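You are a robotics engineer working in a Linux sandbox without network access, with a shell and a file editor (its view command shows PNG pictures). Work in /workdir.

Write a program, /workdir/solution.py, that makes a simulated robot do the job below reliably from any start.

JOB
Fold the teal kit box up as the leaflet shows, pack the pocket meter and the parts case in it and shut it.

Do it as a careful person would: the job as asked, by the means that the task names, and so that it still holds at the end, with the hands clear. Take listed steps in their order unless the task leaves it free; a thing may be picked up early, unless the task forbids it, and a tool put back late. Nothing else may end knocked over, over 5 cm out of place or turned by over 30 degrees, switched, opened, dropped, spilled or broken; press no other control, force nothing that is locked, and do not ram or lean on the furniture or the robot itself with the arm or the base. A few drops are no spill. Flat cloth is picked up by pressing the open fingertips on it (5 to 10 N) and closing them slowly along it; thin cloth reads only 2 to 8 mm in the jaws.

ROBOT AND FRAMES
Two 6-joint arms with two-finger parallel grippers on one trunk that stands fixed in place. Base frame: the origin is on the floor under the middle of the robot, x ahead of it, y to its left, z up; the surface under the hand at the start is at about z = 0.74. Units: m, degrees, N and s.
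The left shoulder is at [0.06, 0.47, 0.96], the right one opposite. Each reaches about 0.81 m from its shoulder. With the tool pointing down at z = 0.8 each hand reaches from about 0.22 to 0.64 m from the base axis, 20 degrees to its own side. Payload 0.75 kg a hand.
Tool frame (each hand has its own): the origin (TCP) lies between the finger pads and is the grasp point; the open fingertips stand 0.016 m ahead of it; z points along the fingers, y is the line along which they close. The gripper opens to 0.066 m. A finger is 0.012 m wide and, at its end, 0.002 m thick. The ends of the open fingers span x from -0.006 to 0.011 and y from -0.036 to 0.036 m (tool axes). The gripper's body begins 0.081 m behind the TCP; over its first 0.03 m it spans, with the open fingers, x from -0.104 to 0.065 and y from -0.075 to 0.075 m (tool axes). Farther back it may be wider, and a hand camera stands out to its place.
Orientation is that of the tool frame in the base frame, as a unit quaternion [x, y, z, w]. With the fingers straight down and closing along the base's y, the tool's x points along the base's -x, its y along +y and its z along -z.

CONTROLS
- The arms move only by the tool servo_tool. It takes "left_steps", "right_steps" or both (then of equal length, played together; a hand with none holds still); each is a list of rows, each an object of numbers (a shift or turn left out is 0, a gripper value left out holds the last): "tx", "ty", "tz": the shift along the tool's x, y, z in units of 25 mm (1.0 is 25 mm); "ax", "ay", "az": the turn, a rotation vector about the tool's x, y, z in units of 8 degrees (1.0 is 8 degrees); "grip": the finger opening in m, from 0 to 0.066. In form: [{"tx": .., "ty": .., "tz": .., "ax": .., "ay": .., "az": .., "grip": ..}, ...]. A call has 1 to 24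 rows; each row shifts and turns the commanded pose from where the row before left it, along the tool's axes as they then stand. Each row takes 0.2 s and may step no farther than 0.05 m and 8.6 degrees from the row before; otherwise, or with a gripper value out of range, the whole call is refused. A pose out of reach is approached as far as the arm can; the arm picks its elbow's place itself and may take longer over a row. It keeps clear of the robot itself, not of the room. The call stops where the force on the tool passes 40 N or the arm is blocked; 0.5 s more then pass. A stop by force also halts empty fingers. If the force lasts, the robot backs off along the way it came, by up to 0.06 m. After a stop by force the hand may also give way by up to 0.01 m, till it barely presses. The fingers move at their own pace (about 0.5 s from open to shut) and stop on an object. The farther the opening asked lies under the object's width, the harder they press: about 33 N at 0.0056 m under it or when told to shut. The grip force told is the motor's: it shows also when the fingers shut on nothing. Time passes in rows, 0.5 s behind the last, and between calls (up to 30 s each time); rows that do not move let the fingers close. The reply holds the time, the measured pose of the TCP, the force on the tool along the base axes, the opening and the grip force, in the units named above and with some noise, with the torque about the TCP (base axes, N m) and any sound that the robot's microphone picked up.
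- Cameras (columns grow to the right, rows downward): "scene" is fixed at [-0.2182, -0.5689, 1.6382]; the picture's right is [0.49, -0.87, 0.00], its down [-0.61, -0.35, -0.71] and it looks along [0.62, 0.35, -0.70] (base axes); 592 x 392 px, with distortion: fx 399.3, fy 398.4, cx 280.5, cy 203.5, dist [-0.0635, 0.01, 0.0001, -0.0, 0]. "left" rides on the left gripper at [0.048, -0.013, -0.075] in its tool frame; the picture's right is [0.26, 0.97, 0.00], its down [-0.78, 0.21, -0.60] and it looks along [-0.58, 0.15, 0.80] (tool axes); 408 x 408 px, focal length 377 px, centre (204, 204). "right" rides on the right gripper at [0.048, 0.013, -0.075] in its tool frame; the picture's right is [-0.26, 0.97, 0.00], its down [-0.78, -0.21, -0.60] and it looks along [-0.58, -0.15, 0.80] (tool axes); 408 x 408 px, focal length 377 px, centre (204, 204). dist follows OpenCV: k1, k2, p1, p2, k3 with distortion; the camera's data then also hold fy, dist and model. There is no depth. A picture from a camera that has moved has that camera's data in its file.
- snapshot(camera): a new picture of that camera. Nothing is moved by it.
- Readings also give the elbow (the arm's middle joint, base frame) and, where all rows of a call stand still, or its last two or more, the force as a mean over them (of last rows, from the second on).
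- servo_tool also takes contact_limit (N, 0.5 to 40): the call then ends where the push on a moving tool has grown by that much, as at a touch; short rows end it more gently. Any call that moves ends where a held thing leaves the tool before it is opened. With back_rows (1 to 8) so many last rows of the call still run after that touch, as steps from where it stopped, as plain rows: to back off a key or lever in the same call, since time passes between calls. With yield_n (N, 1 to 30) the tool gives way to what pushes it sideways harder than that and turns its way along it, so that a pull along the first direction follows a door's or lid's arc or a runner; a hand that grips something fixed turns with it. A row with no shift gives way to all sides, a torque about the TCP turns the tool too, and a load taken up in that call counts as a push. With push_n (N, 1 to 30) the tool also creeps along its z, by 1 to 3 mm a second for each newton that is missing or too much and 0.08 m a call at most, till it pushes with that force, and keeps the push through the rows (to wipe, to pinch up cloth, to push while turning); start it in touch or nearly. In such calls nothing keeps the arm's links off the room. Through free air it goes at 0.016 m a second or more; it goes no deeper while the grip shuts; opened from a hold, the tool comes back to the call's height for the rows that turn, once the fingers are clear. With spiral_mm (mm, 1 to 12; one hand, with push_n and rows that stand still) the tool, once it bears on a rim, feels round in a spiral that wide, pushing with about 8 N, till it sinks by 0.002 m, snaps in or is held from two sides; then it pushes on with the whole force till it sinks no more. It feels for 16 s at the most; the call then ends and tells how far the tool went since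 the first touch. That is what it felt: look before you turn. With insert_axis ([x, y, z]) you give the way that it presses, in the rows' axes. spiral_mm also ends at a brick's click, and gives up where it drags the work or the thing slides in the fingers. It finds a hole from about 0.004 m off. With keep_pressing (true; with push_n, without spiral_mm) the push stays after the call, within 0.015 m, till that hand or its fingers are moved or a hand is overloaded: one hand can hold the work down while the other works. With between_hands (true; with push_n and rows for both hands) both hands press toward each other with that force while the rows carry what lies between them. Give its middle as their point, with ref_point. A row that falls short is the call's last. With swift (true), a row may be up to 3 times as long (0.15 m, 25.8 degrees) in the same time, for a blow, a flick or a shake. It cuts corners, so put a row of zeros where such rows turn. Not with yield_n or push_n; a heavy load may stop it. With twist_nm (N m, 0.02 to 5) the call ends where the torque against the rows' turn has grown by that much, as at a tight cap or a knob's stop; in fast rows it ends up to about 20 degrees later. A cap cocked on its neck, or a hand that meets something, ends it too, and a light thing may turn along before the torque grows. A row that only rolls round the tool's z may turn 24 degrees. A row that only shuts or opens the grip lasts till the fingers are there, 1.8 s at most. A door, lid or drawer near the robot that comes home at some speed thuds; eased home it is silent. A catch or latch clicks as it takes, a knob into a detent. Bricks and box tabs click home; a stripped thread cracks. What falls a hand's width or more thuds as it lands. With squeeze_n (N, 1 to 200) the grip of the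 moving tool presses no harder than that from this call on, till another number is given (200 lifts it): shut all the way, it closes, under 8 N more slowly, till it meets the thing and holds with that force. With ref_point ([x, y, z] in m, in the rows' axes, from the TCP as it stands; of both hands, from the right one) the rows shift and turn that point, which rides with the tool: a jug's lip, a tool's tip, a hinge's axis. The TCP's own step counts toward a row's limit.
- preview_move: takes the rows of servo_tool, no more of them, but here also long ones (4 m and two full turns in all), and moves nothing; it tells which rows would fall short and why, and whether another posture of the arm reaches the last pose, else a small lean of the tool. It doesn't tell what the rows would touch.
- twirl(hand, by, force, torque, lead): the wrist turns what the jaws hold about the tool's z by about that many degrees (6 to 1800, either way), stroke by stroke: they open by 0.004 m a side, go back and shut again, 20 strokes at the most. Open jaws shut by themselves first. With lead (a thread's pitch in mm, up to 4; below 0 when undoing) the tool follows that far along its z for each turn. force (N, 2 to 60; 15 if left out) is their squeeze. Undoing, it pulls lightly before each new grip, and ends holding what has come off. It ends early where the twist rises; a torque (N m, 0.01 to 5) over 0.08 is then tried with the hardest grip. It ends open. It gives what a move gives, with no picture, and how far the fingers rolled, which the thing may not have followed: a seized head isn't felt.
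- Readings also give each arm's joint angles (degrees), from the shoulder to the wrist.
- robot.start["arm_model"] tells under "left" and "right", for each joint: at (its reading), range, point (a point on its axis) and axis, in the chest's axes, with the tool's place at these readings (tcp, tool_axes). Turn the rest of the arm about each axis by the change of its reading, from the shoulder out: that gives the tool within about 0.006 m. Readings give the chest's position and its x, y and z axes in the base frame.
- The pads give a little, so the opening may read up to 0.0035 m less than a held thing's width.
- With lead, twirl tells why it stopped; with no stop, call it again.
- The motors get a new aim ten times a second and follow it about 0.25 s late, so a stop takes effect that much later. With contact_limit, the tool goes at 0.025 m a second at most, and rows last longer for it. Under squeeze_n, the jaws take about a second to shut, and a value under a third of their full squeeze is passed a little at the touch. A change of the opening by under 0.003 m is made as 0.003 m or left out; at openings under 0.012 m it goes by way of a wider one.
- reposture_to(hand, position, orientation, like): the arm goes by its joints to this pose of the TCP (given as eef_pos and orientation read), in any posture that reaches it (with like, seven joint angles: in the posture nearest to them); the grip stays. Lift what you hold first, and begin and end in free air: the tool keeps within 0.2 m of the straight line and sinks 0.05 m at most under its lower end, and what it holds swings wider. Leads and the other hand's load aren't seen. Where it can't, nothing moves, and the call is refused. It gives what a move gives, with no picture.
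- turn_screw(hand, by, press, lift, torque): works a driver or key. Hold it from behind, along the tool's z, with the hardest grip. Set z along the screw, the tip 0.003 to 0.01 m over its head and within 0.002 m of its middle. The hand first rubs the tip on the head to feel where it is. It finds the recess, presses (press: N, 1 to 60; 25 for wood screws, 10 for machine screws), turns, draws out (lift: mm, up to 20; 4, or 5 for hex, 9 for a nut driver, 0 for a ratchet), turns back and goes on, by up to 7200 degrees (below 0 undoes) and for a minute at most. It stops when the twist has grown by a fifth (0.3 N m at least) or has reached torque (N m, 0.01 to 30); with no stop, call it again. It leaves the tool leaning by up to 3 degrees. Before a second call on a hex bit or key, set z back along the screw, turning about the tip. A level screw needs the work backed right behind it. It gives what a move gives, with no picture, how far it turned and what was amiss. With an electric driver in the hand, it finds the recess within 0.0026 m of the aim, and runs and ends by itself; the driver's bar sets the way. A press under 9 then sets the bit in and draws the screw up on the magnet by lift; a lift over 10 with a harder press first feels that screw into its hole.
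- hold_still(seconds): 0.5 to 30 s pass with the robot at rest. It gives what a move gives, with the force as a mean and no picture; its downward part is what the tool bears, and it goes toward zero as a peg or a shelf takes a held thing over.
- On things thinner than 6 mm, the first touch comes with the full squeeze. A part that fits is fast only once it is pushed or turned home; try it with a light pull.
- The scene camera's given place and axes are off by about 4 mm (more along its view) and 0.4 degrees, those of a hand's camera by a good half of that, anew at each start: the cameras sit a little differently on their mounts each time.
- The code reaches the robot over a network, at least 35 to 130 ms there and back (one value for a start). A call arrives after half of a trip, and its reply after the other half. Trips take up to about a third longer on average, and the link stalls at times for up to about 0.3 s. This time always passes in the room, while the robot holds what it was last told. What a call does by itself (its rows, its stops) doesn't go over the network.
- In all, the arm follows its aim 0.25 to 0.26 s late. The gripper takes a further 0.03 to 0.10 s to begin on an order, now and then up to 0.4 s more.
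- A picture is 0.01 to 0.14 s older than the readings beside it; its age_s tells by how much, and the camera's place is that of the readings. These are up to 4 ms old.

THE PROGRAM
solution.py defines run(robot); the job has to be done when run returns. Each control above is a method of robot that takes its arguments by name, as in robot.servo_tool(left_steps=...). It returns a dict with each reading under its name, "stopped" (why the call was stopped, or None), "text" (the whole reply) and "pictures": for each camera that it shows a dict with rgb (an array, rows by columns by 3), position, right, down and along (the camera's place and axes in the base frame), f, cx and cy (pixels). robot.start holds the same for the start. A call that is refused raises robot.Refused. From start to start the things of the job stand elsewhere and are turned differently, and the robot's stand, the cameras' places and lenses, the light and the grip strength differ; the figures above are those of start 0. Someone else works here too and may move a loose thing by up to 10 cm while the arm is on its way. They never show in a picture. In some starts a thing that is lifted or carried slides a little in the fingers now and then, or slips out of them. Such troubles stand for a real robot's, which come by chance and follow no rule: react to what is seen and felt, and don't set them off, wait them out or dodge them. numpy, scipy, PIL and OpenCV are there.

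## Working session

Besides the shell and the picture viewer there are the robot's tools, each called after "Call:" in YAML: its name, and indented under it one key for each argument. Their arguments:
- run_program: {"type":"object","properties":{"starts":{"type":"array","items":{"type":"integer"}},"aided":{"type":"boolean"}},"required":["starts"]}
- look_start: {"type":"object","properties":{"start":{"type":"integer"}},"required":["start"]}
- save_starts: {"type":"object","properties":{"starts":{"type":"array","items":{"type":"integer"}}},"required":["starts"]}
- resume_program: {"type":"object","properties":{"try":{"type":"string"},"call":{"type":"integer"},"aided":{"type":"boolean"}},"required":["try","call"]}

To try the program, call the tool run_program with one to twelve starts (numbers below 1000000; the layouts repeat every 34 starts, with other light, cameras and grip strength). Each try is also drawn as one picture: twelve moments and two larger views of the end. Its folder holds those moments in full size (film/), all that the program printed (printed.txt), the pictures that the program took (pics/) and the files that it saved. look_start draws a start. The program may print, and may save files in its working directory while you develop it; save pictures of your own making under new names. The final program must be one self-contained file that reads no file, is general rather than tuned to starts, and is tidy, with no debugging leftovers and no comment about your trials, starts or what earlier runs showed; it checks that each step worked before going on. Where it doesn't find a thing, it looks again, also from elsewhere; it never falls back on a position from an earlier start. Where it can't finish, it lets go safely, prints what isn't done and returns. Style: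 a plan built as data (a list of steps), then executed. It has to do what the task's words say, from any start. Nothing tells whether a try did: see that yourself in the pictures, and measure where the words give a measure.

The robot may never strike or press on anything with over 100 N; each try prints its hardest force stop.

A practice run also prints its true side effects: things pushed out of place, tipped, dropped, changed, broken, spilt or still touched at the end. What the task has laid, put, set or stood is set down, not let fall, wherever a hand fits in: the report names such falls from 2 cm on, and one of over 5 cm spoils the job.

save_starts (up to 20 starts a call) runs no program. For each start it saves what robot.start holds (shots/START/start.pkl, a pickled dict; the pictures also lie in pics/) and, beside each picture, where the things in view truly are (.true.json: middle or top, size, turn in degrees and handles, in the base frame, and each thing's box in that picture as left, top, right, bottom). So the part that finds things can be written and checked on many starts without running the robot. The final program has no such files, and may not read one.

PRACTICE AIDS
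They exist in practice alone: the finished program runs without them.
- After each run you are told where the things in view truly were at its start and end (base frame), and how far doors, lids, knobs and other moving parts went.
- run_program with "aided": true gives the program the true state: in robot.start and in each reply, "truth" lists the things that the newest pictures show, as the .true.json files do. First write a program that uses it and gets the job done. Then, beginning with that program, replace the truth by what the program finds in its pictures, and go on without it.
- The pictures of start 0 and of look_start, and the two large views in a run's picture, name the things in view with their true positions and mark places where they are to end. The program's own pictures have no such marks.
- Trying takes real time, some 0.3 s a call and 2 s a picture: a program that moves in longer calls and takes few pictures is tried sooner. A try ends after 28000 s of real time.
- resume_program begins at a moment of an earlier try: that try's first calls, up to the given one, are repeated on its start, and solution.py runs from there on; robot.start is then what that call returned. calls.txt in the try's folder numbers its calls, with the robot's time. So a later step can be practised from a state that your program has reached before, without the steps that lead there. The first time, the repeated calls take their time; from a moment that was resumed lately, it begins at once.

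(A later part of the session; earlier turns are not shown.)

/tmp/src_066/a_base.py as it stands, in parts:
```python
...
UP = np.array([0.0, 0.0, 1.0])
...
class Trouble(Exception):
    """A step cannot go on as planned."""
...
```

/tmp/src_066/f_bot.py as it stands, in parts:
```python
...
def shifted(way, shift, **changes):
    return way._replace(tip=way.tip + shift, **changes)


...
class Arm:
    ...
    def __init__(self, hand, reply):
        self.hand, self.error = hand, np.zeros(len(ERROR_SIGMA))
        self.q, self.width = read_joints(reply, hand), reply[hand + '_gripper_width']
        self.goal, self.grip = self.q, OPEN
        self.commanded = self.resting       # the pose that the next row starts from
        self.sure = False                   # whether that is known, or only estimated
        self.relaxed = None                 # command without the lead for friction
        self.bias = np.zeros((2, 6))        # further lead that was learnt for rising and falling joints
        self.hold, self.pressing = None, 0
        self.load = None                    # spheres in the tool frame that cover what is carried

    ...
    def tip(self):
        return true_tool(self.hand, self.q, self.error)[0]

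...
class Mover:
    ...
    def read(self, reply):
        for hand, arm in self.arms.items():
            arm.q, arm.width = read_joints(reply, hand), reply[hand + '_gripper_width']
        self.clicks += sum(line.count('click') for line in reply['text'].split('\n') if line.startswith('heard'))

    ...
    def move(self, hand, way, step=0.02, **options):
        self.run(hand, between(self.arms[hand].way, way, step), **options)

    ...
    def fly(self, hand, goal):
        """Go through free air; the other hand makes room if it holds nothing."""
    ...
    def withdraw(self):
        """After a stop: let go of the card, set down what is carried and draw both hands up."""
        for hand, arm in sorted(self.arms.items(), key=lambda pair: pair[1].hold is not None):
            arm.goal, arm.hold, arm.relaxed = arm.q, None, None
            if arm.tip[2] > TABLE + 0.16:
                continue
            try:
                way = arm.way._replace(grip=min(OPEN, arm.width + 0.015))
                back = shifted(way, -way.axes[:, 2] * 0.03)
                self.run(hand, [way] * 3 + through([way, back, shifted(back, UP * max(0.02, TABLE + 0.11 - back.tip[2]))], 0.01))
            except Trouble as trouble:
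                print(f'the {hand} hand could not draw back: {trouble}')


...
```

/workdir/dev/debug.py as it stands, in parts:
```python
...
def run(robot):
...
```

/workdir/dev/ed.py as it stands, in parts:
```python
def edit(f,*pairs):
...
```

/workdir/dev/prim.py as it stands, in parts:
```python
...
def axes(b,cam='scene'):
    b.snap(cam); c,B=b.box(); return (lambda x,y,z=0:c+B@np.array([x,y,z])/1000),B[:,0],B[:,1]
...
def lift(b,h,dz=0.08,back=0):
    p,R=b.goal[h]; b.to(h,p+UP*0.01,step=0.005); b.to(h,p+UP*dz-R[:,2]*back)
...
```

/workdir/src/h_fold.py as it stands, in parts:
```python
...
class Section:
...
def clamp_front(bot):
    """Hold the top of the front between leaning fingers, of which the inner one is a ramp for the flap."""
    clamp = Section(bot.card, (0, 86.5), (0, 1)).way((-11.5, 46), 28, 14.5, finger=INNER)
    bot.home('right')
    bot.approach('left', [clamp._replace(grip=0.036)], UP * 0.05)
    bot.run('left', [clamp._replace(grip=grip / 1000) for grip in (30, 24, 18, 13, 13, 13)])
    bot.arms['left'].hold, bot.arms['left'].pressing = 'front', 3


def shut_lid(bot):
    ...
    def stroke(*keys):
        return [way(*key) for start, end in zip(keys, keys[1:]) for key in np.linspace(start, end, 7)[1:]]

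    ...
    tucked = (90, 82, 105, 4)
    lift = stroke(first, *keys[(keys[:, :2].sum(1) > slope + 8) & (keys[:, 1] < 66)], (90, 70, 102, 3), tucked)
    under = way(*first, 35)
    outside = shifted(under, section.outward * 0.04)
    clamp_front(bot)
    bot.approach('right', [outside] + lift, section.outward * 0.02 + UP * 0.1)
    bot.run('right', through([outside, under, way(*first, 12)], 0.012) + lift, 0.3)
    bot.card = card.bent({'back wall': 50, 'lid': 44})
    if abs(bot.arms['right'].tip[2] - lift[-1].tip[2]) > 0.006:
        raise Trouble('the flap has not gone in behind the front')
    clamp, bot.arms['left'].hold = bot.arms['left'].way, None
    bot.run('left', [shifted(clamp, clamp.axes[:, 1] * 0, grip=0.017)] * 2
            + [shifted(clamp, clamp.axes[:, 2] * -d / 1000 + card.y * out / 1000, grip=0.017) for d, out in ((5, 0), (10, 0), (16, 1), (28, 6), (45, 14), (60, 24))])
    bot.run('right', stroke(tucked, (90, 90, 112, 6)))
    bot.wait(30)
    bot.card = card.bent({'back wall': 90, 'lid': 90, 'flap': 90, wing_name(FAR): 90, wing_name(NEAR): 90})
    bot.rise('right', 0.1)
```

```bash
cd /workdir; python3 - <<'P'
exec(open('/workdir/dev/ed.py').read())
edit('h_fold.py', ("""    bot.arms['left'].hold, bot.arms['left'].pressing = 'front', 3

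""","""    bot.arms['left'].hold, bot.arms['left'].pressing = 'clamp', 3


def unclamp_front(bot):
    clamp, bot.arms['left'].hold = bot.arms['left'].way, None
    bot.run('left', [shifted(clamp, (bot.card.y * out - clamp.axes[:, 2] * back) / 1000, grip=0.017)
                     for back, out in ((0, 0), (0, 0), (5, 0), (10, 0), (16, 1), (28, 6), (45, 14), (60, 24))])

"""),
(("    if abs(bot.arms['right'].tip[2] - lift[-1].tip[2]) > 0.006:","    bot.run('right', stroke(tucked"),
"""    if abs(bot.arms['right'].tip[2] - lift[-1].tip[2]) > 0.0075:
        raise Trouble('the flap has not gone in behind the front')
    unclamp_front(bot)
"""))
P
cat dev/ed.py; tail -32 src/h_fold.py; cat src/g_look.py src/i_pack.py
```

```text
def edit(f,*pairs):
    p=f if f.startswith('/') else '/workdir/src/'+f; s=open(p).read()
    for a,b in pairs:
        if isinstance(a,tuple):
            i=s.index(a[0]); j=s.index(a[1],i) if a[1] else len(s); s=s[:i]+b+s[j:]
        else:
            assert s.count(a)==1,(f,a,s.count(a)); s=s.replace(a,b)
    open(p,'w').write(s)
        point = chain((WALL, wall), (reach, slope), (off + 5 * abs(polar(slope - 45)[0]), slope - 90))
        return Way(section.at(point), tool(card.yaw + 85, 45), 0.0, section.vector(polar(slope + 90)) * force)

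    def stroke(*keys):
        return [way(*key) for start, end in zip(keys, keys[1:]) for key in np.linspace(start, end, 7)[1:]]

    # Keys: back wall, lid, where the fingers are on the lid, their force.
    # A lid that has been bent before is pushed low down, or its wings would run into the back ears.
    lid, slope = card['lid'], card['back wall'] + card['lid']
    if lid < 32:
        keys = np.array([(36, 22, 152, 1), (58, 33, 150, 1), (75, 30, 100, 1.5), (90, 25, 50, 3), (90, 43, 56, 3.5), (90, 55, 98, 2.5)])
    else:
        keys = np.array([(80 - lid, lid, 110, 1), (103 - lid, lid, 40, 2), (70, lid + 2, 8, 4), (90, lid + 4, 8, 7),
                         (90, lid + 6, 35, 4), (90, lid + 13, 95, 2.5)])
    first = (card['back wall'], lid, np.interp(slope, keys[:, :2].sum(1), keys[:, 2]), 0)
    tucked = (90, 82, 105, 4)
    lift = stroke(first, *keys[(keys[:, :2].sum(1) > slope + 8) & (keys[:, 1] < 66)], (90, 70, 102, 3), tucked)
    under = way(*first, 35)
    outside = shifted(under, section.outward * 0.04)
    clamp_front(bot)
    bot.approach('right', [outside] + lift, section.outward * 0.02 + UP * 0.1)
    bot.run('right', through([outside, under, way(*first, 12)], 0.012) + lift, 0.3)
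    bot.card = card.bent({'back wall': 50, 'lid': 44})
    if abs(bot.arms['right'].tip[2] - lift[-1].tip[2]) > 0.0075:
        raise Trouble('the flap has not gone in behind the front')
    unclamp_front(bot)
    bot.run('right', stroke(tucked, (90, 90, 112, 6)))
    bot.wait(30)
    bot.card = card.bent({'back wall': 90, 'lid': 90, 'flap': 90, wing_name(FAR): 90, wing_name(NEAR): 90})
    bot.rise('right', 0.1)


# ---------------------------------------------------------------- looking

# A hand camera's view: the point of the box frame, the heading and slant of the line of sight, and its length.
View = namedtuple('View', 'hand target heading slant distance')
CALIBRATION_VIEWS = [View('left', (0, 90, 0), -90, 10, 0.32), View('left', (-50, 90, 0), -130, 35, 0.25),
                     View('left', (50, 80, 0), -30, 35, 0.25), View('left', (0, 110, 0), -90, 45, 0.26),
                     View('left', (0, 60, 0), 120, 15, 0.28), View('left', (40, 100, 0), -60, 15, 0.23),
                     View('right', (0, -150, 0), 90, 10, 0.34), View('right', (-50, -130, 0), 130, 35, 0.25),
                     View('right', (60, -130, 0), 30, 35, 0.25), View('right', (0, -120, 0), 90, 45, 0.28),
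                     View('right', (0, -240, 0), -120, 15, 0.28), View('right', (40, -250, 0), 60, 20, 0.24)]


class Worker(Mover):
    """The arms together with what their cameras have seen."""

    def __init__(self, robot):
        super().__init__(robot)
        self.items = {}                 # name: x, y and yaw
        self.calibrated = False
        self.seen = set()               # the looks taken since anything was last touched
        self.mounts = {hand: Picture(robot.start['pictures'][hand], hand, arm.q).mount for hand, arm in self.arms.items()}

    def snapshot(self, hand=None):
        """A picture of a hand's camera at rest, or of the scene camera."""
        data = self.robot.snapshot(camera=hand or 'scene')['pictures'][hand or 'scene']
        if hand is None:
            return Picture(data)
        eye, axes = camera_of(data)
        axes = axes @ self.mounts[hand].axes.T
        picture = Picture(data, hand, inverse(hand, eye - axes @ (self.mounts[hand].eye + TIP), axes))
        picture.camera = picture.placed(self.arms[hand].error)
        return picture

    def view(self, hand, target, heading, slant, distance, unlike=()):
        """A picture of a point along a line of sight, from the nearest posture or one unlike earlier ones."""
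        arm, mount = self.arms[hand], self.mounts[hand]
        sight = rot_z(heading) @ rot_y(-slant) @ -UP
        in_tool = aim(mount.axes @ (0, -0.05, 1), np.array([0, 1.0, 0]))
        options = []
        for spin in range(0, 360, 20):
            axes = aim(sight, rot_z(heading)[:, 1]) @ rot_z(spin) @ in_tool.T
            options.append([Way(target - sight * distance - axes @ mount.eye, axes, OPEN)])

        def cost(qs):
            if len(unlike):
                return -min(np.linalg.norm(qs[0] - q) for q in unlike) / 2e4
            return max(abs(qs[0] - arm.q) / JOINT_STEP) / 3e3 + strain(qs)

        self.fly(hand, self.choose(hand, options, True, cost)[0])
        return self.snapshot(hand)

    def card_view(self, view, unlike=()):
        target = self.card.at(*view.target)
        if not self.calibrated:
            target[0] = np.clip(target[0], 0.33, 0.5)
        return self.view(view.hand, target, self.card.yaw + view.heading, view.slant, view.distance, unlike)

    def find_card(self, pictures, shapes=({},), yaw_span=30):
        """Search for the card's silhouette in any of some shapes (angles of creases); tell how well it fits."""
        card, _ = max((search_card(self.card.bent(angles), pictures, 0.24, yaw_span, 0.016) for angles in shapes),
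                      key=lambda entry: entry[1])
        self.card, share = search_card(card, pictures, 0.02, 6, 0.004)
        return share

    def survey(self):
        """Find the flat blank and calibrate both hands on it."""
        for hand in HANDS:
            self.home(hand)
        pictures = [self.snapshot()]
        if self.find_card(pictures, yaw_span=60) < 0.6:
            for hand in HANDS:
                pictures.append(self.view(hand, np.array([0.42, 0.08 * SIDE[hand], TABLE]), -60 * SIDE[hand], 20, 0.42))
                self.home(hand)
            self.find_card(pictures, yaw_span=60)
        views, shifts = [], {hand: [] for hand in HANDS}
        for view in CALIBRATION_VIEWS:
            self.home(OTHER[view.hand])
            try:
                picture = self.card_view(view, [picture.q for picture, _ in views if picture.hand == view.hand])
            except Trouble:
                continue
            shifts[view.hand].append(picture.mount_shift(self.arms[view.hand].width))
            matches = register(picture, self.card)
            if matches:
                views.append((picture, matches))
        while all(sum(picture.hand == hand for picture, _ in views) >= 4 for hand in HANDS):
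            card, errors, misfits = calibrate(views, self.card, {hand: np.median(shifts[hand], axis=0) for hand in HANDS})
            if misfits.max() < 1:
                if all(max(abs(error[:9] / ERROR_SIGMA[:9])) < 4.5 for error in errors.values()):
                    self.card, self.calibrated = card, True
                    for hand, arm in self.arms.items():
                        arm.error = errors[hand]
                return
            del views[misfits.argmax()]

    def look(self, view, scans=()):
        """Update the card's state from a view; where it is not made out, search for it and look from elsewhere."""
        if not self.arms[OTHER[view.hand]].hold:
            self.home(OTHER[view.hand])
        best = Sighting(self.card, 0)
        shapes = [{}] + (scans[0][::len(scans[0]) // 8 + 1] if scans else [])
        for heading, slant, farther in ((0, 0, 0), (30, 5, 0.03), (-30, 5, 0.03), (0, -15, 0.06)):
            try:
                picture = self.card_view(view._replace(heading=view.heading + heading, slant=view.slant + slant,
                                                       distance=view.distance + farther))
            except Trouble:
                continue
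            for search in (False, True):
                if search:
                    self.find_card([picture, self.snapshot()], shapes)
                best = max(best, track(picture, self.arms[view.hand].error, self.card, scans), key=lambda s: s.share)
                if best.share > 0.62:
                    self.card = best.card
                if best.share > 0.79:
                    return
        if best.share < 0.62:
            raise Trouble('the box cannot be made out')

    def look_for(self, name):
        """Find an item: where it was last, where the scene camera shows its colour, then all over the bench."""
        def places():
            if name in self.items:
                yield self.items[name][:2]
            for pose, _ in item_blobs(self.snapshot(), name)[:2]:
                yield pose[:2]
            usual = 1 if name == 'pocket meter' else -1
            yield from (np.array([x, y * usual]) for y in (0.35, 0.12, 0.55, -0.12, -0.35) for x in (0.34, 0.52))

        for place in places():
            for distance in (0.3, 0.26):
                hand = 'left' if place[1] > 0 else 'right'
                try:
                    self.home(OTHER[hand])
                    reach = place - shoulder(hand)[:2]
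                    picture = self.view(hand, np.r_[place, TABLE], np.degrees(np.arctan2(reach[1], reach[0])),
                                        np.interp(np.linalg.norm(reach), [0.35, 0.6], [5, 25]), distance)
                except Trouble:
                    break
                pose, blobs = fit_item(picture, name), item_blobs(picture, name)
                if pose is not None:
                    self.items[name] = pose
                    return
                if not blobs:
                    break
                place = blobs[0][0][:2]
        raise Trouble(f'the {name} is nowhere to be seen')


# ---------------------------------------------------------------- handling the items

GRIP_HEIGHT = 0.0055
LANE = np.mgrid[0.27:0.441:0.017, -0.53:0.421:0.019].reshape(2, -1).T       # where the hands work low down


def carry(bot, name, pose, floor, height):
    """Take an item by its long sides, bring it to an x, y and yaw at some height and set it down on a floor."""
    start = bot.items[name]
    hand = 'left' if start[1] > 0 else 'right'
    if pose[1] * SIDE[hand] < -0.15:
        hand = OTHER[hand]
    arm, options = bot.arms[hand], []
    for tilt in (0, 15, -15, 28, -28):
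        for half_turn in (-180, 0, 180):
            options += either_way_round([Way(np.r_[start[:2], TABLE + GRIP_HEIGHT], tool(start[2] + 90, tilt), OPEN),
                                         Way(np.r_[pose[:2], TABLE + GRIP_HEIGHT + floor], tool(pose[2] + 90 + half_turn, tilt), 0.046)])
    take, put = bot.choose(hand, options, thin=1, jump=200, first=0.0002)
    bot.fly(hand, shifted(take, UP * 0.07))
    for lower in (0.028, 0):
        if not lies_at(bot.snapshot(hand), name, start):
            raise Trouble(f'the {name} is no longer where it was seen')
        bot.move(hand, shifted(take, UP * lower), 0.007, learn=True)
    take = take._replace(grip=put.grip)
    bot.run(hand, [take] * 4)
    try:
        outline = item_points(name, start)[:16]
        arm.load = np.c_[(outline - take.tip) @ take.axes, np.full(16, 0.004)]
        for move in (lambda: bot.move(hand, shifted(take, UP * height)), lambda: bot.fly(hand, shifted(put, UP * (height - floor))),
                     lambda: bot.move(hand, shifted(put, UP * 0.007), 0.008, learn=True)):
            if not 0.047 < arm.width < 0.056:
                raise Trouble(f'the {name} is not in the fingers')
            move()
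        bot.move(hand, shifted(put, UP * -0.0005), 0.004)
    finally:
        arm.load = None
    bot.items[name] = np.array(pose)
    bot.run(hand, [put._replace(grip=0.058)] * 3)
    bot.rise(hand, height + 0.02)


def swept(card, poses):
    """Points of the table that the card passes over on its way through poses."""
    points = []
    for pose in poses:
        for card in sweep(card, pose, 0.03):
            points += [card.points(EDGE_PANEL[::2], EDGE_POINT[::2]), card.points(FACE_PANEL[::3], FACE_POINT[::3])]
    return np.concatenate(points)[:, :2]


def room_of(name, pose, tree):
    return tree.query(item_points(name, pose)[:16, :2])[0].min()


def keep_out(bot, poses, lane):
    return cKDTree(np.r_[swept(bot.card, poses), LANE[:len(LANE) * lane]])


def in_the_way(bot, name, poses, lane):
    return 0 if room_of(name, bot.items[name], keep_out(bot, poses, lane)) > 0.02 else 3


def park(bot, name, poses, lane):
    """Put an item on a bare spot of the bench that the blank and the hands do not need."""
    side = np.sign(bot.items[name][1])
    hand = 'left' if side > 0 else 'right'
    bot.home(OTHER[hand])
    picture = bot.view(hand, np.array([0.44, 0.39 * side, TABLE]), -10 * side, 12, 0.4)
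    bare = ((np.hypot(picture.green, picture.blue) < 0.14) & (picture.clear > 0)).astype(np.float32)
    now, later = keep_out(bot, poses, lane), keep_out(bot, PLACES, True)
    own, other = (cKDTree(item_points(n, bot.items[n])[:16, :2]) for n in sorted(ITEMS, key=lambda n: n != name))

    def merit(pose):
        points = np.concatenate([item_points(name, pose, margin)[:16] for margin in (-0.015, 0.008)])
        free = (sample(bare, picture.project(points), 0) > 0.5) | (own.query(points[:, :2])[0] < 0.035)
        return (3 * min(room_of(name, pose, now), 0.032) + min(room_of(name, pose, later), 0.035) + 0.1 * free.mean()
                + 3 * min(room_of(name, pose, other), 0.03) - 0.02 * np.hypot(pose[0] - 0.45, pose[1] - 0.35 * side)
                - (gap_to_leaflet(np.c_[points, np.full(len(points), 0.04)]) < 0))

    spots = [(x, y * side, yaw) for x in np.arange(0.28, 0.545, 0.02) for y in np.arange(0.3, 0.55, 0.015) for yaw in (0, 90)]
    carry(bot, name, max(spots, key=merit), 0, 0.045)


def place_in_box(bot, name):
    """An item's x and y in the box frame, and its turn from lying lengthwise."""
    pose = bot.items[name]
    return np.r_[(np.r_[pose[:2], TABLE] - bot.card.centre) @ bot.card.axes[:, :2] * 1000, (pose[2] - bot.card.yaw) % 180 - 90]


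def off_berth(bot, name, y):
    return max(abs(place_in_box(bot, name) - (0, y, 0)) / (20, 7, 8))


def pack(bot, name, y):
    carry(bot, name, (*bot.card.at(0, y)[:2], bot.card.yaw + 90), 0.003, 0.075)
```

```bash
cd /workdir; python3 - <<'P'
exec(open('/workdir/dev/ed.py').read())
edit('i_pack.py', ("""            if not 0.047 < arm.width < 0.056:
                raise Trouble(f'the {name} is not in the fingers')
            move()
        bot.move(hand, shifted(put, UP * -0.0005), 0.004)
    finally:
""","""            if not laden(arm):
                raise Trouble(f'the {name} is not in the fingers')
            move()
        bot.move(hand, shifted(put, UP * -0.0005), 0.004)
    except (Trouble, bot.robot.Refused):
        if laden(arm):                                          # back where it lay, before the fingers open
            bot.fly(hand, shifted(take, UP * height))
            bot.move(hand, take, 0.005)
        raise
    finally:
"""),
("""def carry(bot, name, pose, floor, height):""","""def laden(arm):
    return 0.047 < arm.width < 0.056


def carry(bot, name, pose, floor, height):"""))
edit('f_bot.py', ('"""After a stop: let go of the card, set down what is carried and draw both hands up."""','"""After a stop: let go and draw both hands up."""'),
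("        self.hold, self.pressing = None, 0\n","        self.hold, self.pressing = None, 0  # how it holds the card, and how hard it bears down\n"))
P
rm -f dev/opt.txt; ./mk
```

```text
1897 solution.py
```

Call:
run_program:
  starts: [34,35,36,37,38,40,41,45,46,50,51,76]
  aided: true

```text
start 34: the program ran to its end; ended at 1218 s after 424 calls; force stops 0; side effects: none; picture: runs/068_start34/film.png
truly, at the start (base frame, m): teal kit box middle [0.414, -0.004, 0.742], turned 169.0 degrees; pocket meter middle [0.435, 0.295, 0.748], turned 27.0 degrees; teal kit box inside top [0.413, -0.005, 0.743], turned 169.0 degrees; parts case middle [0.573, -0.283, 0.748], turned -154.0 degrees; teal kit box inner wall middle [0.445, 0.16, 0.742], turned to 0.0 degrees (shut 90.0, open 0.0); teal kit box wall top middle [0.44, 0.133, 0.742], turned to 0.0 degrees (shut 90.0, open 0.0); teal kit box front wall middle [0.434, 0.106, 0.742], turned to 0.0 degrees (shut 90.0, open 0.0); teal kit box right front ear middle [0.326, 0.128, 0.742], turned to 0.0 degrees (shut 90.0, open 0.0); teal kit box right back ear middle [0.284, -0.092, 0.742], turned to -0.0 degrees (shut 90.0, open 0.0); teal kit box back wall middle [0.393, -0.113, 0.742], turned to -0.1 degrees (shut 90.0, open 0.0); teal kit box left front ear middle [0.544, 0.086, 0.742], turned to 0.0 degrees (shut 90.0, open 0.0); teal kit box right lid wing middle [0.273, -0.201, 0.741], turned to 0.0 degrees (shut 90.0, open 0.0); teal kit box lid middle [0.373, -0.217, 0.741], turned to 0.1 degrees (shut 90.0, open 0.0); teal kit box right side middle [0.304, 0.017, 0.742], turned to -0.0 degrees (shut 90.0, open 0.0); teal kit box left back ear middle [0.502, -0.133, 0.742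], turned to -0.0 degrees (shut 90.0, open 0.0); teal kit box left lid wing middle [0.471, -0.239, 0.741], turned to 0.0 degrees (shut 90.0, open 0.0)
truly, at the end (base frame, m): teal kit box middle [0.378, 0.018, 0.741], turned -179.0 degrees; pocket meter middle [0.38, 0.048, 0.751], turned 91.0 degrees; teal kit box inside top [0.378, 0.017, 0.743], turned -179.0 degrees; parts case middle [0.382, -0.018, 0.751], turned 91.0 degrees; teal kit box wall top middle [0.376, 0.102, 0.791], turned to 87.7 degrees (shut 90.0, open 0.0); teal kit box front wall middle [0.376, 0.105, 0.766], turned to 89.4 degrees (shut 90.0, open 0.0); teal kit box lid flap middle [0.376, 0.095, 0.764], turned to 87.8 degrees (shut 90.0, open 0.0); white bearing cap middle [0.389, 0.567, 0.762], turned -90.0 degrees; blue thumb nut middle [0.3, 0.56, 0.747], turned -90.0 degrees; white bearing post middle [0.461, 0.567, 0.773], turned -90.0 degrees; teal kit box right back ear middle [0.321, -0.066, 0.766], turned to 90.1 degrees (shut 90.0, open 0.0); teal kit box back wall middle [0.38, -0.068, 0.766], turned to 90.0 degrees (shut 90.0, open 0.0); green brush holder middle [0.384, 0.623, 0.777], turned -90.0 degrees; teal kit box left back ear middle [0.439, -0.064, 0.766], turned to 89.6 degrees (shut 90.0, open 0.0); motor parts holder middle [0.425, 0.595, 0.75], turned -90.0 degrees; blue pole shoe middle [0.457, 0.623, 0.804], turned -90.0 degrees
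truly, parts that move: teal kit box inner wall turns from 90 (shut) to 0 (open) degrees: 0 at the start, -0.2 to 109.3 on the way, 91.5 at the end; teal kit box wall top turns from 90 (shut) to 0 (open) degrees: 0 at the start, -0.5 to 98.1 on the way, 87.7 at the end; teal kit box front wall turns from 90 (shut) to 0 (open) degrees: 0 at the start, -1.2 to 90.6 on the way, 89.4 at the end; teal kit box right front ear turns from 90 (shut) to 0 (open) degrees: 0 at the start, -26.9 to 152.3 on the way, 89.6 at the end; teal kit box right back ear turns from 90 (shut) to 0 (open) degrees: -0 at the start, -26.8 to 152.3 on the way, 90.1 at the end; teal kit box back wall turns from 90 (shut) to 0 (open) degrees: -0.1 at the start, -1.4 to 90.6 on the way, 90 at the end; teal kit box left front ear turns from 90 (shut) to 0 (open) degrees: 0 at the start, -26.5 to 149.7 on the way, 89.6 at the end; teal kit box right lid wing turns from 90 (shut) to 0 (open) degrees: 0 at the start, 0 to 145 on the way, 87.9 at the end

start 35: the program ran to its end; ended at 1254 s after 460 calls; force stops 0; side effects: none; picture: runs/068_start35/film.png
truly, at the start (base frame, m): teal kit box middle [0.402, -0.082, 0.742], turned -161.0 degrees; pocket meter middle [0.477, 0.291, 0.748], turned -125.0 degrees; teal kit box inside top [0.403, -0.084, 0.743], turned -161.0 degrees; parts case middle [0.403, -0.377, 0.751], turned -113.0 degrees; teal kit box wall top middle [0.357, 0.049, 0.741], turned to 0.0 degrees (shut 90.0, open 0.0); teal kit box inner wall middle [0.348, 0.075, 0.741], turned to 0.0 degrees (shut 90.0, open 0.0); teal kit box front wall middle [0.366, 0.023, 0.742], turned to 0.0 degrees (shut 90.0, open 0.0); teal kit box right front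 ear middle [0.261, -0.012, 0.741], turned to 0.0 degrees (shut 90.0, open 0.0); teal kit box left front ear middle [0.471, 0.06, 0.742], turned to -0.0 degrees (shut 90.0, open 0.0); teal kit box right side middle [0.297, -0.118, 0.741], turned to 0.0 degrees (shut 90.0, open 0.0); teal kit box right back ear middle [0.334, -0.223, 0.741], turned to 0.0 degrees (shut 90.0, open 0.0); teal kit box back wall middle [0.439, -0.187, 0.741], turned to -0.0 degrees (shut 90.0, open 0.0); teal kit box left side middle [0.507, -0.046, 0.742], turned to -0.0 degrees (shut 90.0, open 0.0); teal kit box right lid wing middle [0.379, -0.324, 0.741], turned to -0.0 degrees (shut 90.0, open 0.0); teal kit box lid middle [0.473, -0.287, 0.741], turned to 0.0 degrees (shut 90.0, open 0.0); teal kit box left back ear middle [0.543, -0.151, 0.742], turned to 0.0 degrees (shut 90.0, open 0.0)
truly, at the end (base frame, m): teal kit box middle [0.364, 0.023, 0.741], turned -178.0 degrees; pocket meter middle [0.362, 0.052, 0.751], turned -88.0 degrees; teal kit box inside top [0.364, 0.021, 0.743], turned -178.0 degrees; parts case middle [0.368, -0.016, 0.751], turned -88.0 degrees; teal kit box wall top middle [0.361, 0.107, 0.791], turned to 88.1 degrees (shut 90.0, open 0.0); teal kit box front wall middle [0.361, 0.11, 0.766], turned to 89.4 degrees (shut 90.0, open 0.0); teal kit box right back ear middle [0.307, -0.062, 0.766], turned to 90.4 degrees (shut 90.0, open 0.0); teal kit box back wall middle [0.366, -0.063, 0.766], turned to 90.2 degrees (shut 90.0, open 0.0); teal kit box left back ear middle [0.425, -0.058, 0.766], turned to 89.7 degrees (shut 90.0, open 0.0); teal kit box lid middle [0.364, 0.018, 0.787], turned to 92.1 degrees (shut 90.0, open 0.0); teal kit box right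 side middle [0.277, 0.02, 0.766], turned to 89.5 degrees (shut 90.0, open 0.0); teal kit box right lid wing middle [0.281, 0.018, 0.768], turned to 87.9 degrees (shut 90.0, open 0.0); teal kit box left side middle [0.45, 0.026, 0.766], turned to 89.5 degrees (shut 90.0, open 0.0)
truly, parts that move: teal kit box wall top turns from 90 (shut) to 0 (open) degrees: 0 at the start, -0.2 to 97.7 on the way, 88.1 at the end; teal kit box inner wall turns from 90 (shut) to 0 (open) degrees: 0 at the start, 0 to 109.6 on the way, 91.1 at the end; teal kit box front wall turns from 90 (shut) to 0 (open) degrees: 0 at the start, -1.8 to 90.6 on the way, 89.4 at the end; teal kit box right front ear turns from 90 (shut) to 0 (open) degrees: 0 at the start, -16.1 to 152 on the way, 89.6 at the end; teal kit box left front ear turns from 90 (shut) to 0 (open) degrees: -0 at the start, -23.4 to 150.1 on the way, 89.6 at the end; teal kit box right side turns from 90 (shut) to 0 (open) degrees: 0 at the start, 0 to 141.9 on the way, 89.5 at the end; teal kit box right back ear turns from 90 (shut) to 0 (open) degrees: 0 at the start, -16 to 152.4 on the way, 90.4 at the end; teal kit box back wall turns from 90 (shut) to 0 (open) degrees: -0 at the start, -3.9 to 90.7 on the way, 90.2 at the end

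start 36: the program ran to its end; ended at 1380 s after 495 calls; force stops 4, the hardest at 40 N; side effects: none; picture: runs/068_start36/film.png
truly, at the start (base frame, m): teal kit box middle [0.425, -0.064, 0.741], turned 157.0 degrees; pocket meter middle [0.312, 0.273, 0.748], turned 66.0 degrees; teal kit box inside top [0.424, -0.066, 0.743], turned 157.0 degrees; parts case middle [0.357, -0.4, 0.751], turned -47.0 degrees; teal kit box right front ear middle [0.367, 0.083, 0.742], turned to -0.0 degrees (shut 90.0, open 0.0); teal kit box right side middle [0.322, -0.02, 0.742], turned to -0.0 degrees (shut 90.0, open 0.0); teal kit box front wall middle [0.468, 0.038, 0.741], turned to -0.0 degrees (shut 90.0, open 0.0); teal kit box wall top middle [0.479, 0.064, 0.741], turned to -0.0 degrees (shut 90.0, open 0.0); teal kit box inner wall middle [0.49, 0.089, 0.741], turned to -0.0 degrees (shut 90.0, open 0.0); teal kit box lid middle [0.339, -0.264, 0.742], turned to 0.0 degrees (shut 90.0, open 0.0); teal kit box back wall middle [0.381, -0.166, 0.741], turned to -0.0 degrees (shut 90.0, open 0.0); teal kit box right lid wing middle [0.245, -0.227, 0.742], turned to -0.0 degrees (shut 90.0, open 0.0); teal kit box left lid wing middle [0.431, -0.306, 0.742], turned to 0.0 degrees (shut 90.0, open 0.0); teal kit box right back ear middle [0.279, -0.122, 0.741], turned to 0.0 degrees (shut 90.0, open 0.0); teal kit box left back ear middle [0.483, -0.209, 0.741], turned to 0.0 degrees (shut 90.0, open 0.0); teal kit box lid flap middle [0.299, -0.357, 0.741], turned to -0.0 degrees (shut 90.0, open 0.0)
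truly, at the end (base frame, m): teal kit box middle [0.36, 0.024, 0.741], turned 180.0 degrees; pocket meter middle [0.364, 0.066, 0.751], turned 90.0 degrees; teal kit box inside top [0.36, 0.022, 0.743], turned 180.0 degrees; parts case middle [0.362, 0.008, 0.751], turned -90.0 degrees; orange pulley middle [0.351, 0.475, 0.762], turned 180.0 degrees; pulley rest middle [0.35, 0.475, 0.745], turned -90.0 degrees; teal kit box wall top middle [0.36, 0.107, 0.791], turned to 90.5 degrees (shut 90.0, open 0.0); teal kit box front wall middle [0.36, 0.111, 0.766], turned to 89.4 degrees (shut 90.0, open 0.0); teal kit box inner wall middle [0.36, 0.103, 0.766], turned to 88.7 degrees (shut 90.0, open 0.0); teal kit box back wall middle [0.359, -0.063, 0.766], turned to 90.3 degrees (shut 90.0, open 0.0); teal kit box right back ear middle [0.3, -0.059, 0.766], turned to 90.7 degrees (shut 90.0, open 0.0); teal kit box left back ear middle [0.419, -0.06, 0.766], turned to 89.8 degrees (shut 90.0, open 0.0); green brush holder middle [0.384, 0.623, 0.777], turned -90.0 degrees; teal kit box lid middle [0.36, 0.019, 0.787], turned to 92.1 degrees (shut 90.0, open 0.0); teal kit box right side middle [0.273, 0.024, 0.766], turned to 89.5 degrees (shut 90.0, open 0.0); teal kit box right lid wing middle [0.277, 0.022, 0.768], turned to 87.9 degrees (shut 90.0, open 0.0)
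truly, parts that move: teal kit box right front ear turns from 90 (shut) to 0 (open) degrees: -0 at the start, -23.3 to 152.4 on the way, 89.6 at the end; teal kit box right side turns from 90 (shut) to 0 (open) degrees: -0 at the start, -0 to 144.5 on the way, 89.5 at the end; teal kit box front wall turns from 90 (shut) to 0 (open) degrees: -0 at the start, -2.1 to 90.6 on the way, 89.4 at the end; teal kit box wall top turns from 90 (shut) to 0 (open) degrees: -0 at the start, -0.4 to 98.2 on the way, 90.5 at the end; teal kit box inner wall turns from 90 (shut) to 0 (open) degrees: -0 at the start, -0.1 to 109.4 on the way, 88.7 at the end; teal kit box lid turns from 90 (shut) to 0 (open) degrees: 0 at the start, -6.8 to 92.1 on the way, 92.1 at the end; teal kit box back wall turns from 90 (shut) to 0 (open) degrees: -0 at the start, -1 to 91.1 on the way, 90.3 at the end; teal kit box right lid wing turns from 90 (shut) to 0 (open) degrees: -0 at the start, -0 to 147 on the way, 87.9 at the end

start 37: the program ran to its end; ended at 1145 s after 413 calls; force stops 1, the hardest at 40 N; side effects: none; picture: runs/068_start37/film.png
truly, at the start (base frame, m): teal kit box middle [0.354, 0.154, 0.741], turned -168.0 degrees; pocket meter middle [0.407, 0.42, 0.748], turned 84.0 degrees; teal kit box inside top [0.354, 0.153, 0.743], turned -168.0 degrees; parts case middle [0.317, -0.251, 0.748], turned 83.0 degrees; teal kit box wall top middle [0.325, 0.291, 0.741], turned to -0.0 degrees (shut 90.0, open 0.0); teal kit box front wall middle [0.331, 0.263, 0.741], turned to -0.0 degrees (shut 90.0, open 0.0); teal kit box inner wall middle [0.32, 0.318, 0.741], turned to 0.0 degrees (shut 90.0, open 0.0); teal kit box left front ear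 middle [0.44, 0.287, 0.741], turned to -0.0 degrees (shut 90.0, open 0.0); teal kit box right front ear middle [0.222, 0.242, 0.741], turned to -0.0 degrees (shut 90.0, open 0.0); teal kit box lid middle [0.398, -0.058, 0.741], turned to 0.0 degrees (shut 90.0, open 0.0); teal kit box right lid wing middle [0.3, -0.082, 0.741], turned to 0.0 degrees (shut 90.0, open 0.0); teal kit box left side middle [0.463, 0.177, 0.741], turned to 0.0 degrees (shut 90.0, open 0.0); teal kit box back wall middle [0.376, 0.045, 0.741], turned to -0.0 degrees (shut 90.0, open 0.0); teal kit box right side middle [0.245, 0.132, 0.741], turned to 0.0 degrees (shut 90.0, open 0.0); teal kit box right back ear middle [0.268, 0.023, 0.741], turned to 0.0 degrees (shut 90.0, open 0.0); teal kit box lid flap middle [0.418, -0.158, 0.741], turned to 0.0 degrees (shut 90.0, open 0.0)
truly, at the end (base frame, m): teal kit box middle [0.371, 0.028, 0.741], turned 180.0 degrees; pocket meter middle [0.371, 0.06, 0.751], turned -90.0 degrees; teal kit box inside top [0.371, 0.026, 0.743], turned 180.0 degrees; parts case middle [0.371, -0.001, 0.751], turned 89.0 degrees; teal kit box wall top middle [0.371, 0.111, 0.791], turned to 90.5 degrees (shut 90.0, open 0.0); teal kit box front wall middle [0.371, 0.115, 0.766], turned to 89.4 degrees (shut 90.0, open 0.0); teal kit box inner wall middle [0.371, 0.108, 0.766], turned to 88.7 degrees (shut 90.0, open 0.0); orange pulley middle [0.301, 0.575, 0.762], turned 180.0 degrees; pulley rest middle [0.3, 0.575, 0.745], turned -90.0 degrees; teal kit box back wall middle [0.37, -0.059, 0.766], turned to 90.3 degrees (shut 90.0, open 0.0); teal kit box right back ear middle [0.311, -0.055, 0.766], turned to 90.4 degrees (shut 90.0, open 0.0); teal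 kit box left back ear middle [0.43, -0.056, 0.766], turned to 89.8 degrees (shut 90.0, open 0.0); teal kit box lid middle [0.371, 0.023, 0.787], turned to 92.0 degrees (shut 90.0, open 0.0); teal kit box right side middle [0.284, 0.028, 0.766], turned to 89.5 degrees (shut 90.0, open 0.0); teal kit box right lid wing middle [0.288, 0.026, 0.768], turned to 87.9 degrees (shut 90.0, open 0.0); teal kit box left side middle [0.458, 0.028, 0.766], turned to 89.5 degrees (shut 90.0, open 0.0)
truly, parts that move: teal kit box wall top turns from 90 (shut) to 0 (open) degrees: -0 at the start, -0.2 to 97.6 on the way, 90.5 at the end; teal kit box front wall turns from 90 (shut) to 0 (open) degrees: -0 at the start, -1.2 to 90.6 on the way, 89.4 at the end; teal kit box inner wall turns from 90 (shut) to 0 (open) degrees: 0 at the start, -0.1 to 109.4 on the way, 88.7 at the end; teal kit box left front ear turns from 90 (shut) to 0 (open) degrees: -0 at the start, -27.2 to 149.8 on the way, 89.6 at the end; teal kit box right front ear turns from 90 (shut) to 0 (open) degrees: -0 at the start, -27.9 to 152.4 on the way, 89.6 at the end; teal kit box lid turns from 90 (shut) to 0 (open) degrees: 0 at the start, -4.4 to 92 on the way, 92 at the end; teal kit box right lid wing turns from 90 (shut) to 0 (open) degrees: 0 at the start, 0 to 146.8 on the way, 87.9 at the end; teal kit box left side turns from 90 (shut) to 0 (open) degrees: 0 at the start, 0 to 145.9 on the way, 89.5 at the end

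start 38: the program ran to its end; ended at 1239 s after 425 calls; force stops 1, the hardest at 41 N; side effects: none; picture: runs/068_start38/film.png
truly, at the start (base frame, m): teal kit box middle [0.385, 0.005, 0.742], turned 153.0 degrees; pocket meter middle [0.395, 0.318, 0.748], turned 79.0 degrees; teal kit box inside top [0.384, 0.003, 0.743], turned 153.0 degrees; parts case middle [0.532, -0.318, 0.748], turned 147.0 degrees; teal kit box back wall middle [0.334, -0.094, 0.742], turned to -0.1 degrees (shut 90.0, open 0.0); teal kit box right front ear middle [0.337, 0.155, 0.742], turned to 0.0 degrees (shut 90.0, open 0.0); teal kit box right side middle [0.286, 0.055, 0.742], turned to -0.0 degrees (shut 90.0, open 0.0); teal kit box lid middle [0.285, -0.189, 0.741], turned to 0.1 degrees (shut 90.0, open 0.0); teal kit box front wall middle [0.435, 0.104, 0.742], turned to 0.0 degrees (shut 90.0, open 0.0); teal kit box left back ear middle [0.433, -0.145, 0.742], turned to -0.0 degrees (shut 90.0, open 0.0); teal kit box wall top middle [0.448, 0.128, 0.742], turned to 0.0 degrees (shut 90.0, open 0.0); teal kit box right back ear middle [0.235, -0.043, 0.742], turned to -0.0 degrees (shut 90.0, open 0.0); teal kit box inner wall middle [0.461, 0.153, 0.742], turned to 0.0 degrees (shut 90.0, open 0.0); teal kit box left lid wing middle [0.374, -0.238, 0.741], turned to 0.0 degrees (shut 90.0, open 0.0); teal kit box right lid wing middle [0.194, -0.146, 0.741], turned to 0.0 degrees (shut 90.0, open 0.0); teal kit box left side middle [0.484, -0.046, 0.742], turned to -0.0 degrees (shut 90.0, open 0.0)
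truly, at the end (base frame, m): teal kit box middle [0.373, 0.032, 0.741], turned -180.0 degrees; pocket meter middle [0.373, 0.061, 0.751], turned 91.0 degrees; teal kit box inside top [0.373, 0.03, 0.743], turned -180.0 degrees; parts case middle [0.372, -0.01, 0.751], turned -90.0 degrees; orange pulley middle [0.401, 0.475, 0.762], turned 180.0 degrees; pulley rest middle [0.4, 0.475, 0.745], turned -90.0 degrees; teal kit box wall top middle [0.372, 0.115, 0.79], turned to 90.8 degrees (shut 90.0, open 0.0); teal kit box front wall middle [0.372, 0.119, 0.766], turned to 89.4 degrees (shut 90.0, open 0.0); teal kit box inner wall middle [0.372, 0.111, 0.766], turned to 88.3 degrees (shut 90.0, open 0.0); white bearing cap middle [0.439, 0.567, 0.762], turned -90.0 degrees; teal kit box back wall middle [0.373, -0.055, 0.766], turned to 90.0 degrees (shut 90.0, open 0.0); teal kit box right back ear middle [0.314, -0.052, 0.766], turned to 89.6 degrees (shut 90.0, open 0.0); white bearing post middle [0.511, 0.567, 0.773], turned -90.0 degrees; teal kit box left back ear middle [0.432, -0.051, 0.766], turned to 89.6 degrees (shut 90.0, open 0.0); teal kit box lid middle [0.373, 0.027, 0.787], turned to 92.4 degrees (shut 90.0, open 0.0); teal kit box right side middle [0.286, 0.031, 0.766], turned to 89.5 degrees (shut 90.0, open 0.0)
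truly, parts that move: teal kit box back wall turns from 90 (shut) to 0 (open) degrees: -0.1 at the start, -1.2 to 91.1 on the way, 90 at the end; teal kit box right front ear turns from 90 (shut) to 0 (open) degrees: 0 at the start, -27.9 to 152.9 on the way, 89.6 at the end; teal kit box right side turns from 90 (shut) to 0 (open) degrees: -0 at the start, -0 to 146.7 on the way, 89.5 at the end; teal kit box lid turns from 90 (shut) to 0 (open) degrees: 0.1 at the start, -0.2 to 92.4 on the way, 92.4 at the end; teal kit box front wall turns from 90 (shut) to 0 (open) degrees: 0 at the start, -1.6 to 90.6 on the way, 89.4 at the end; teal kit box left back ear turns from 90 (shut) to 0 (open) degrees: -0 at the start, -13 to 149.7 on the way, 89.6 at the end; teal kit box wall top turns from 90 (shut) to 0 (open) degrees: 0 at the start, -0.5 to 98.1 on the way, 90.8 at the end; teal kit box right back ear turns from 90 (shut) to 0 (open) degrees: -0 at the start, -27.9 to 151.1 on the way, 89.6 at the end

start 40: the program ran to its end; ended at 1314 s after 485 calls; force stops 3, the hardest at 40 N; side effects: none; picture: runs/068_start40/film.png
truly, at the start (base frame, m): teal kit box middle [0.382, -0.028, 0.741], turned -169.0 degrees; pocket meter middle [0.553, 0.288, 0.748], turned -118.0 degrees; teal kit box inside top [0.382, -0.03, 0.743], turned -169.0 degrees; parts case middle [0.375, -0.41, 0.75], turned -45.0 degrees; teal kit box front wall middle [0.361, 0.081, 0.741], turned to 0.0 degrees (shut 90.0, open 0.0); teal kit box wall top middle [0.356, 0.108, 0.741], turned to 0.0 degrees (shut 90.0, open 0.0); teal kit box lid middle [0.422, -0.242, 0.742], turned to 0.0 degrees (shut 90.0, open 0.0); teal kit box inner wall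 middle [0.351, 0.135, 0.741], turned to 0.0 degrees (shut 90.0, open 0.0); teal kit box right lid wing middle [0.323, -0.264, 0.742], turned to 0.0 degrees (shut 90.0, open 0.0); teal kit box back wall middle [0.402, -0.138, 0.741], turned to -0.0 degrees (shut 90.0, open 0.0); teal kit box right back ear middle [0.293, -0.158, 0.741], turned to 0.0 degrees (shut 90.0, open 0.0); teal kit box right front ear middle [0.252, 0.061, 0.742], turned to 0.0 degrees (shut 90.0, open 0.0); teal kit box left front ear middle [0.47, 0.103, 0.741], turned to -0.0 degrees (shut 90.0, open 0.0); teal kit box right side middle [0.272, -0.049, 0.741], turned to 0.0 degrees (shut 90.0, open 0.0); teal kit box lid flap middle [0.441, -0.342, 0.741], turned to -0.0 degrees (shut 90.0, open 0.0); teal kit box left lid wing middle [0.522, -0.226, 0.742], turned to -0.0 degrees (shut 90.0, open 0.0)
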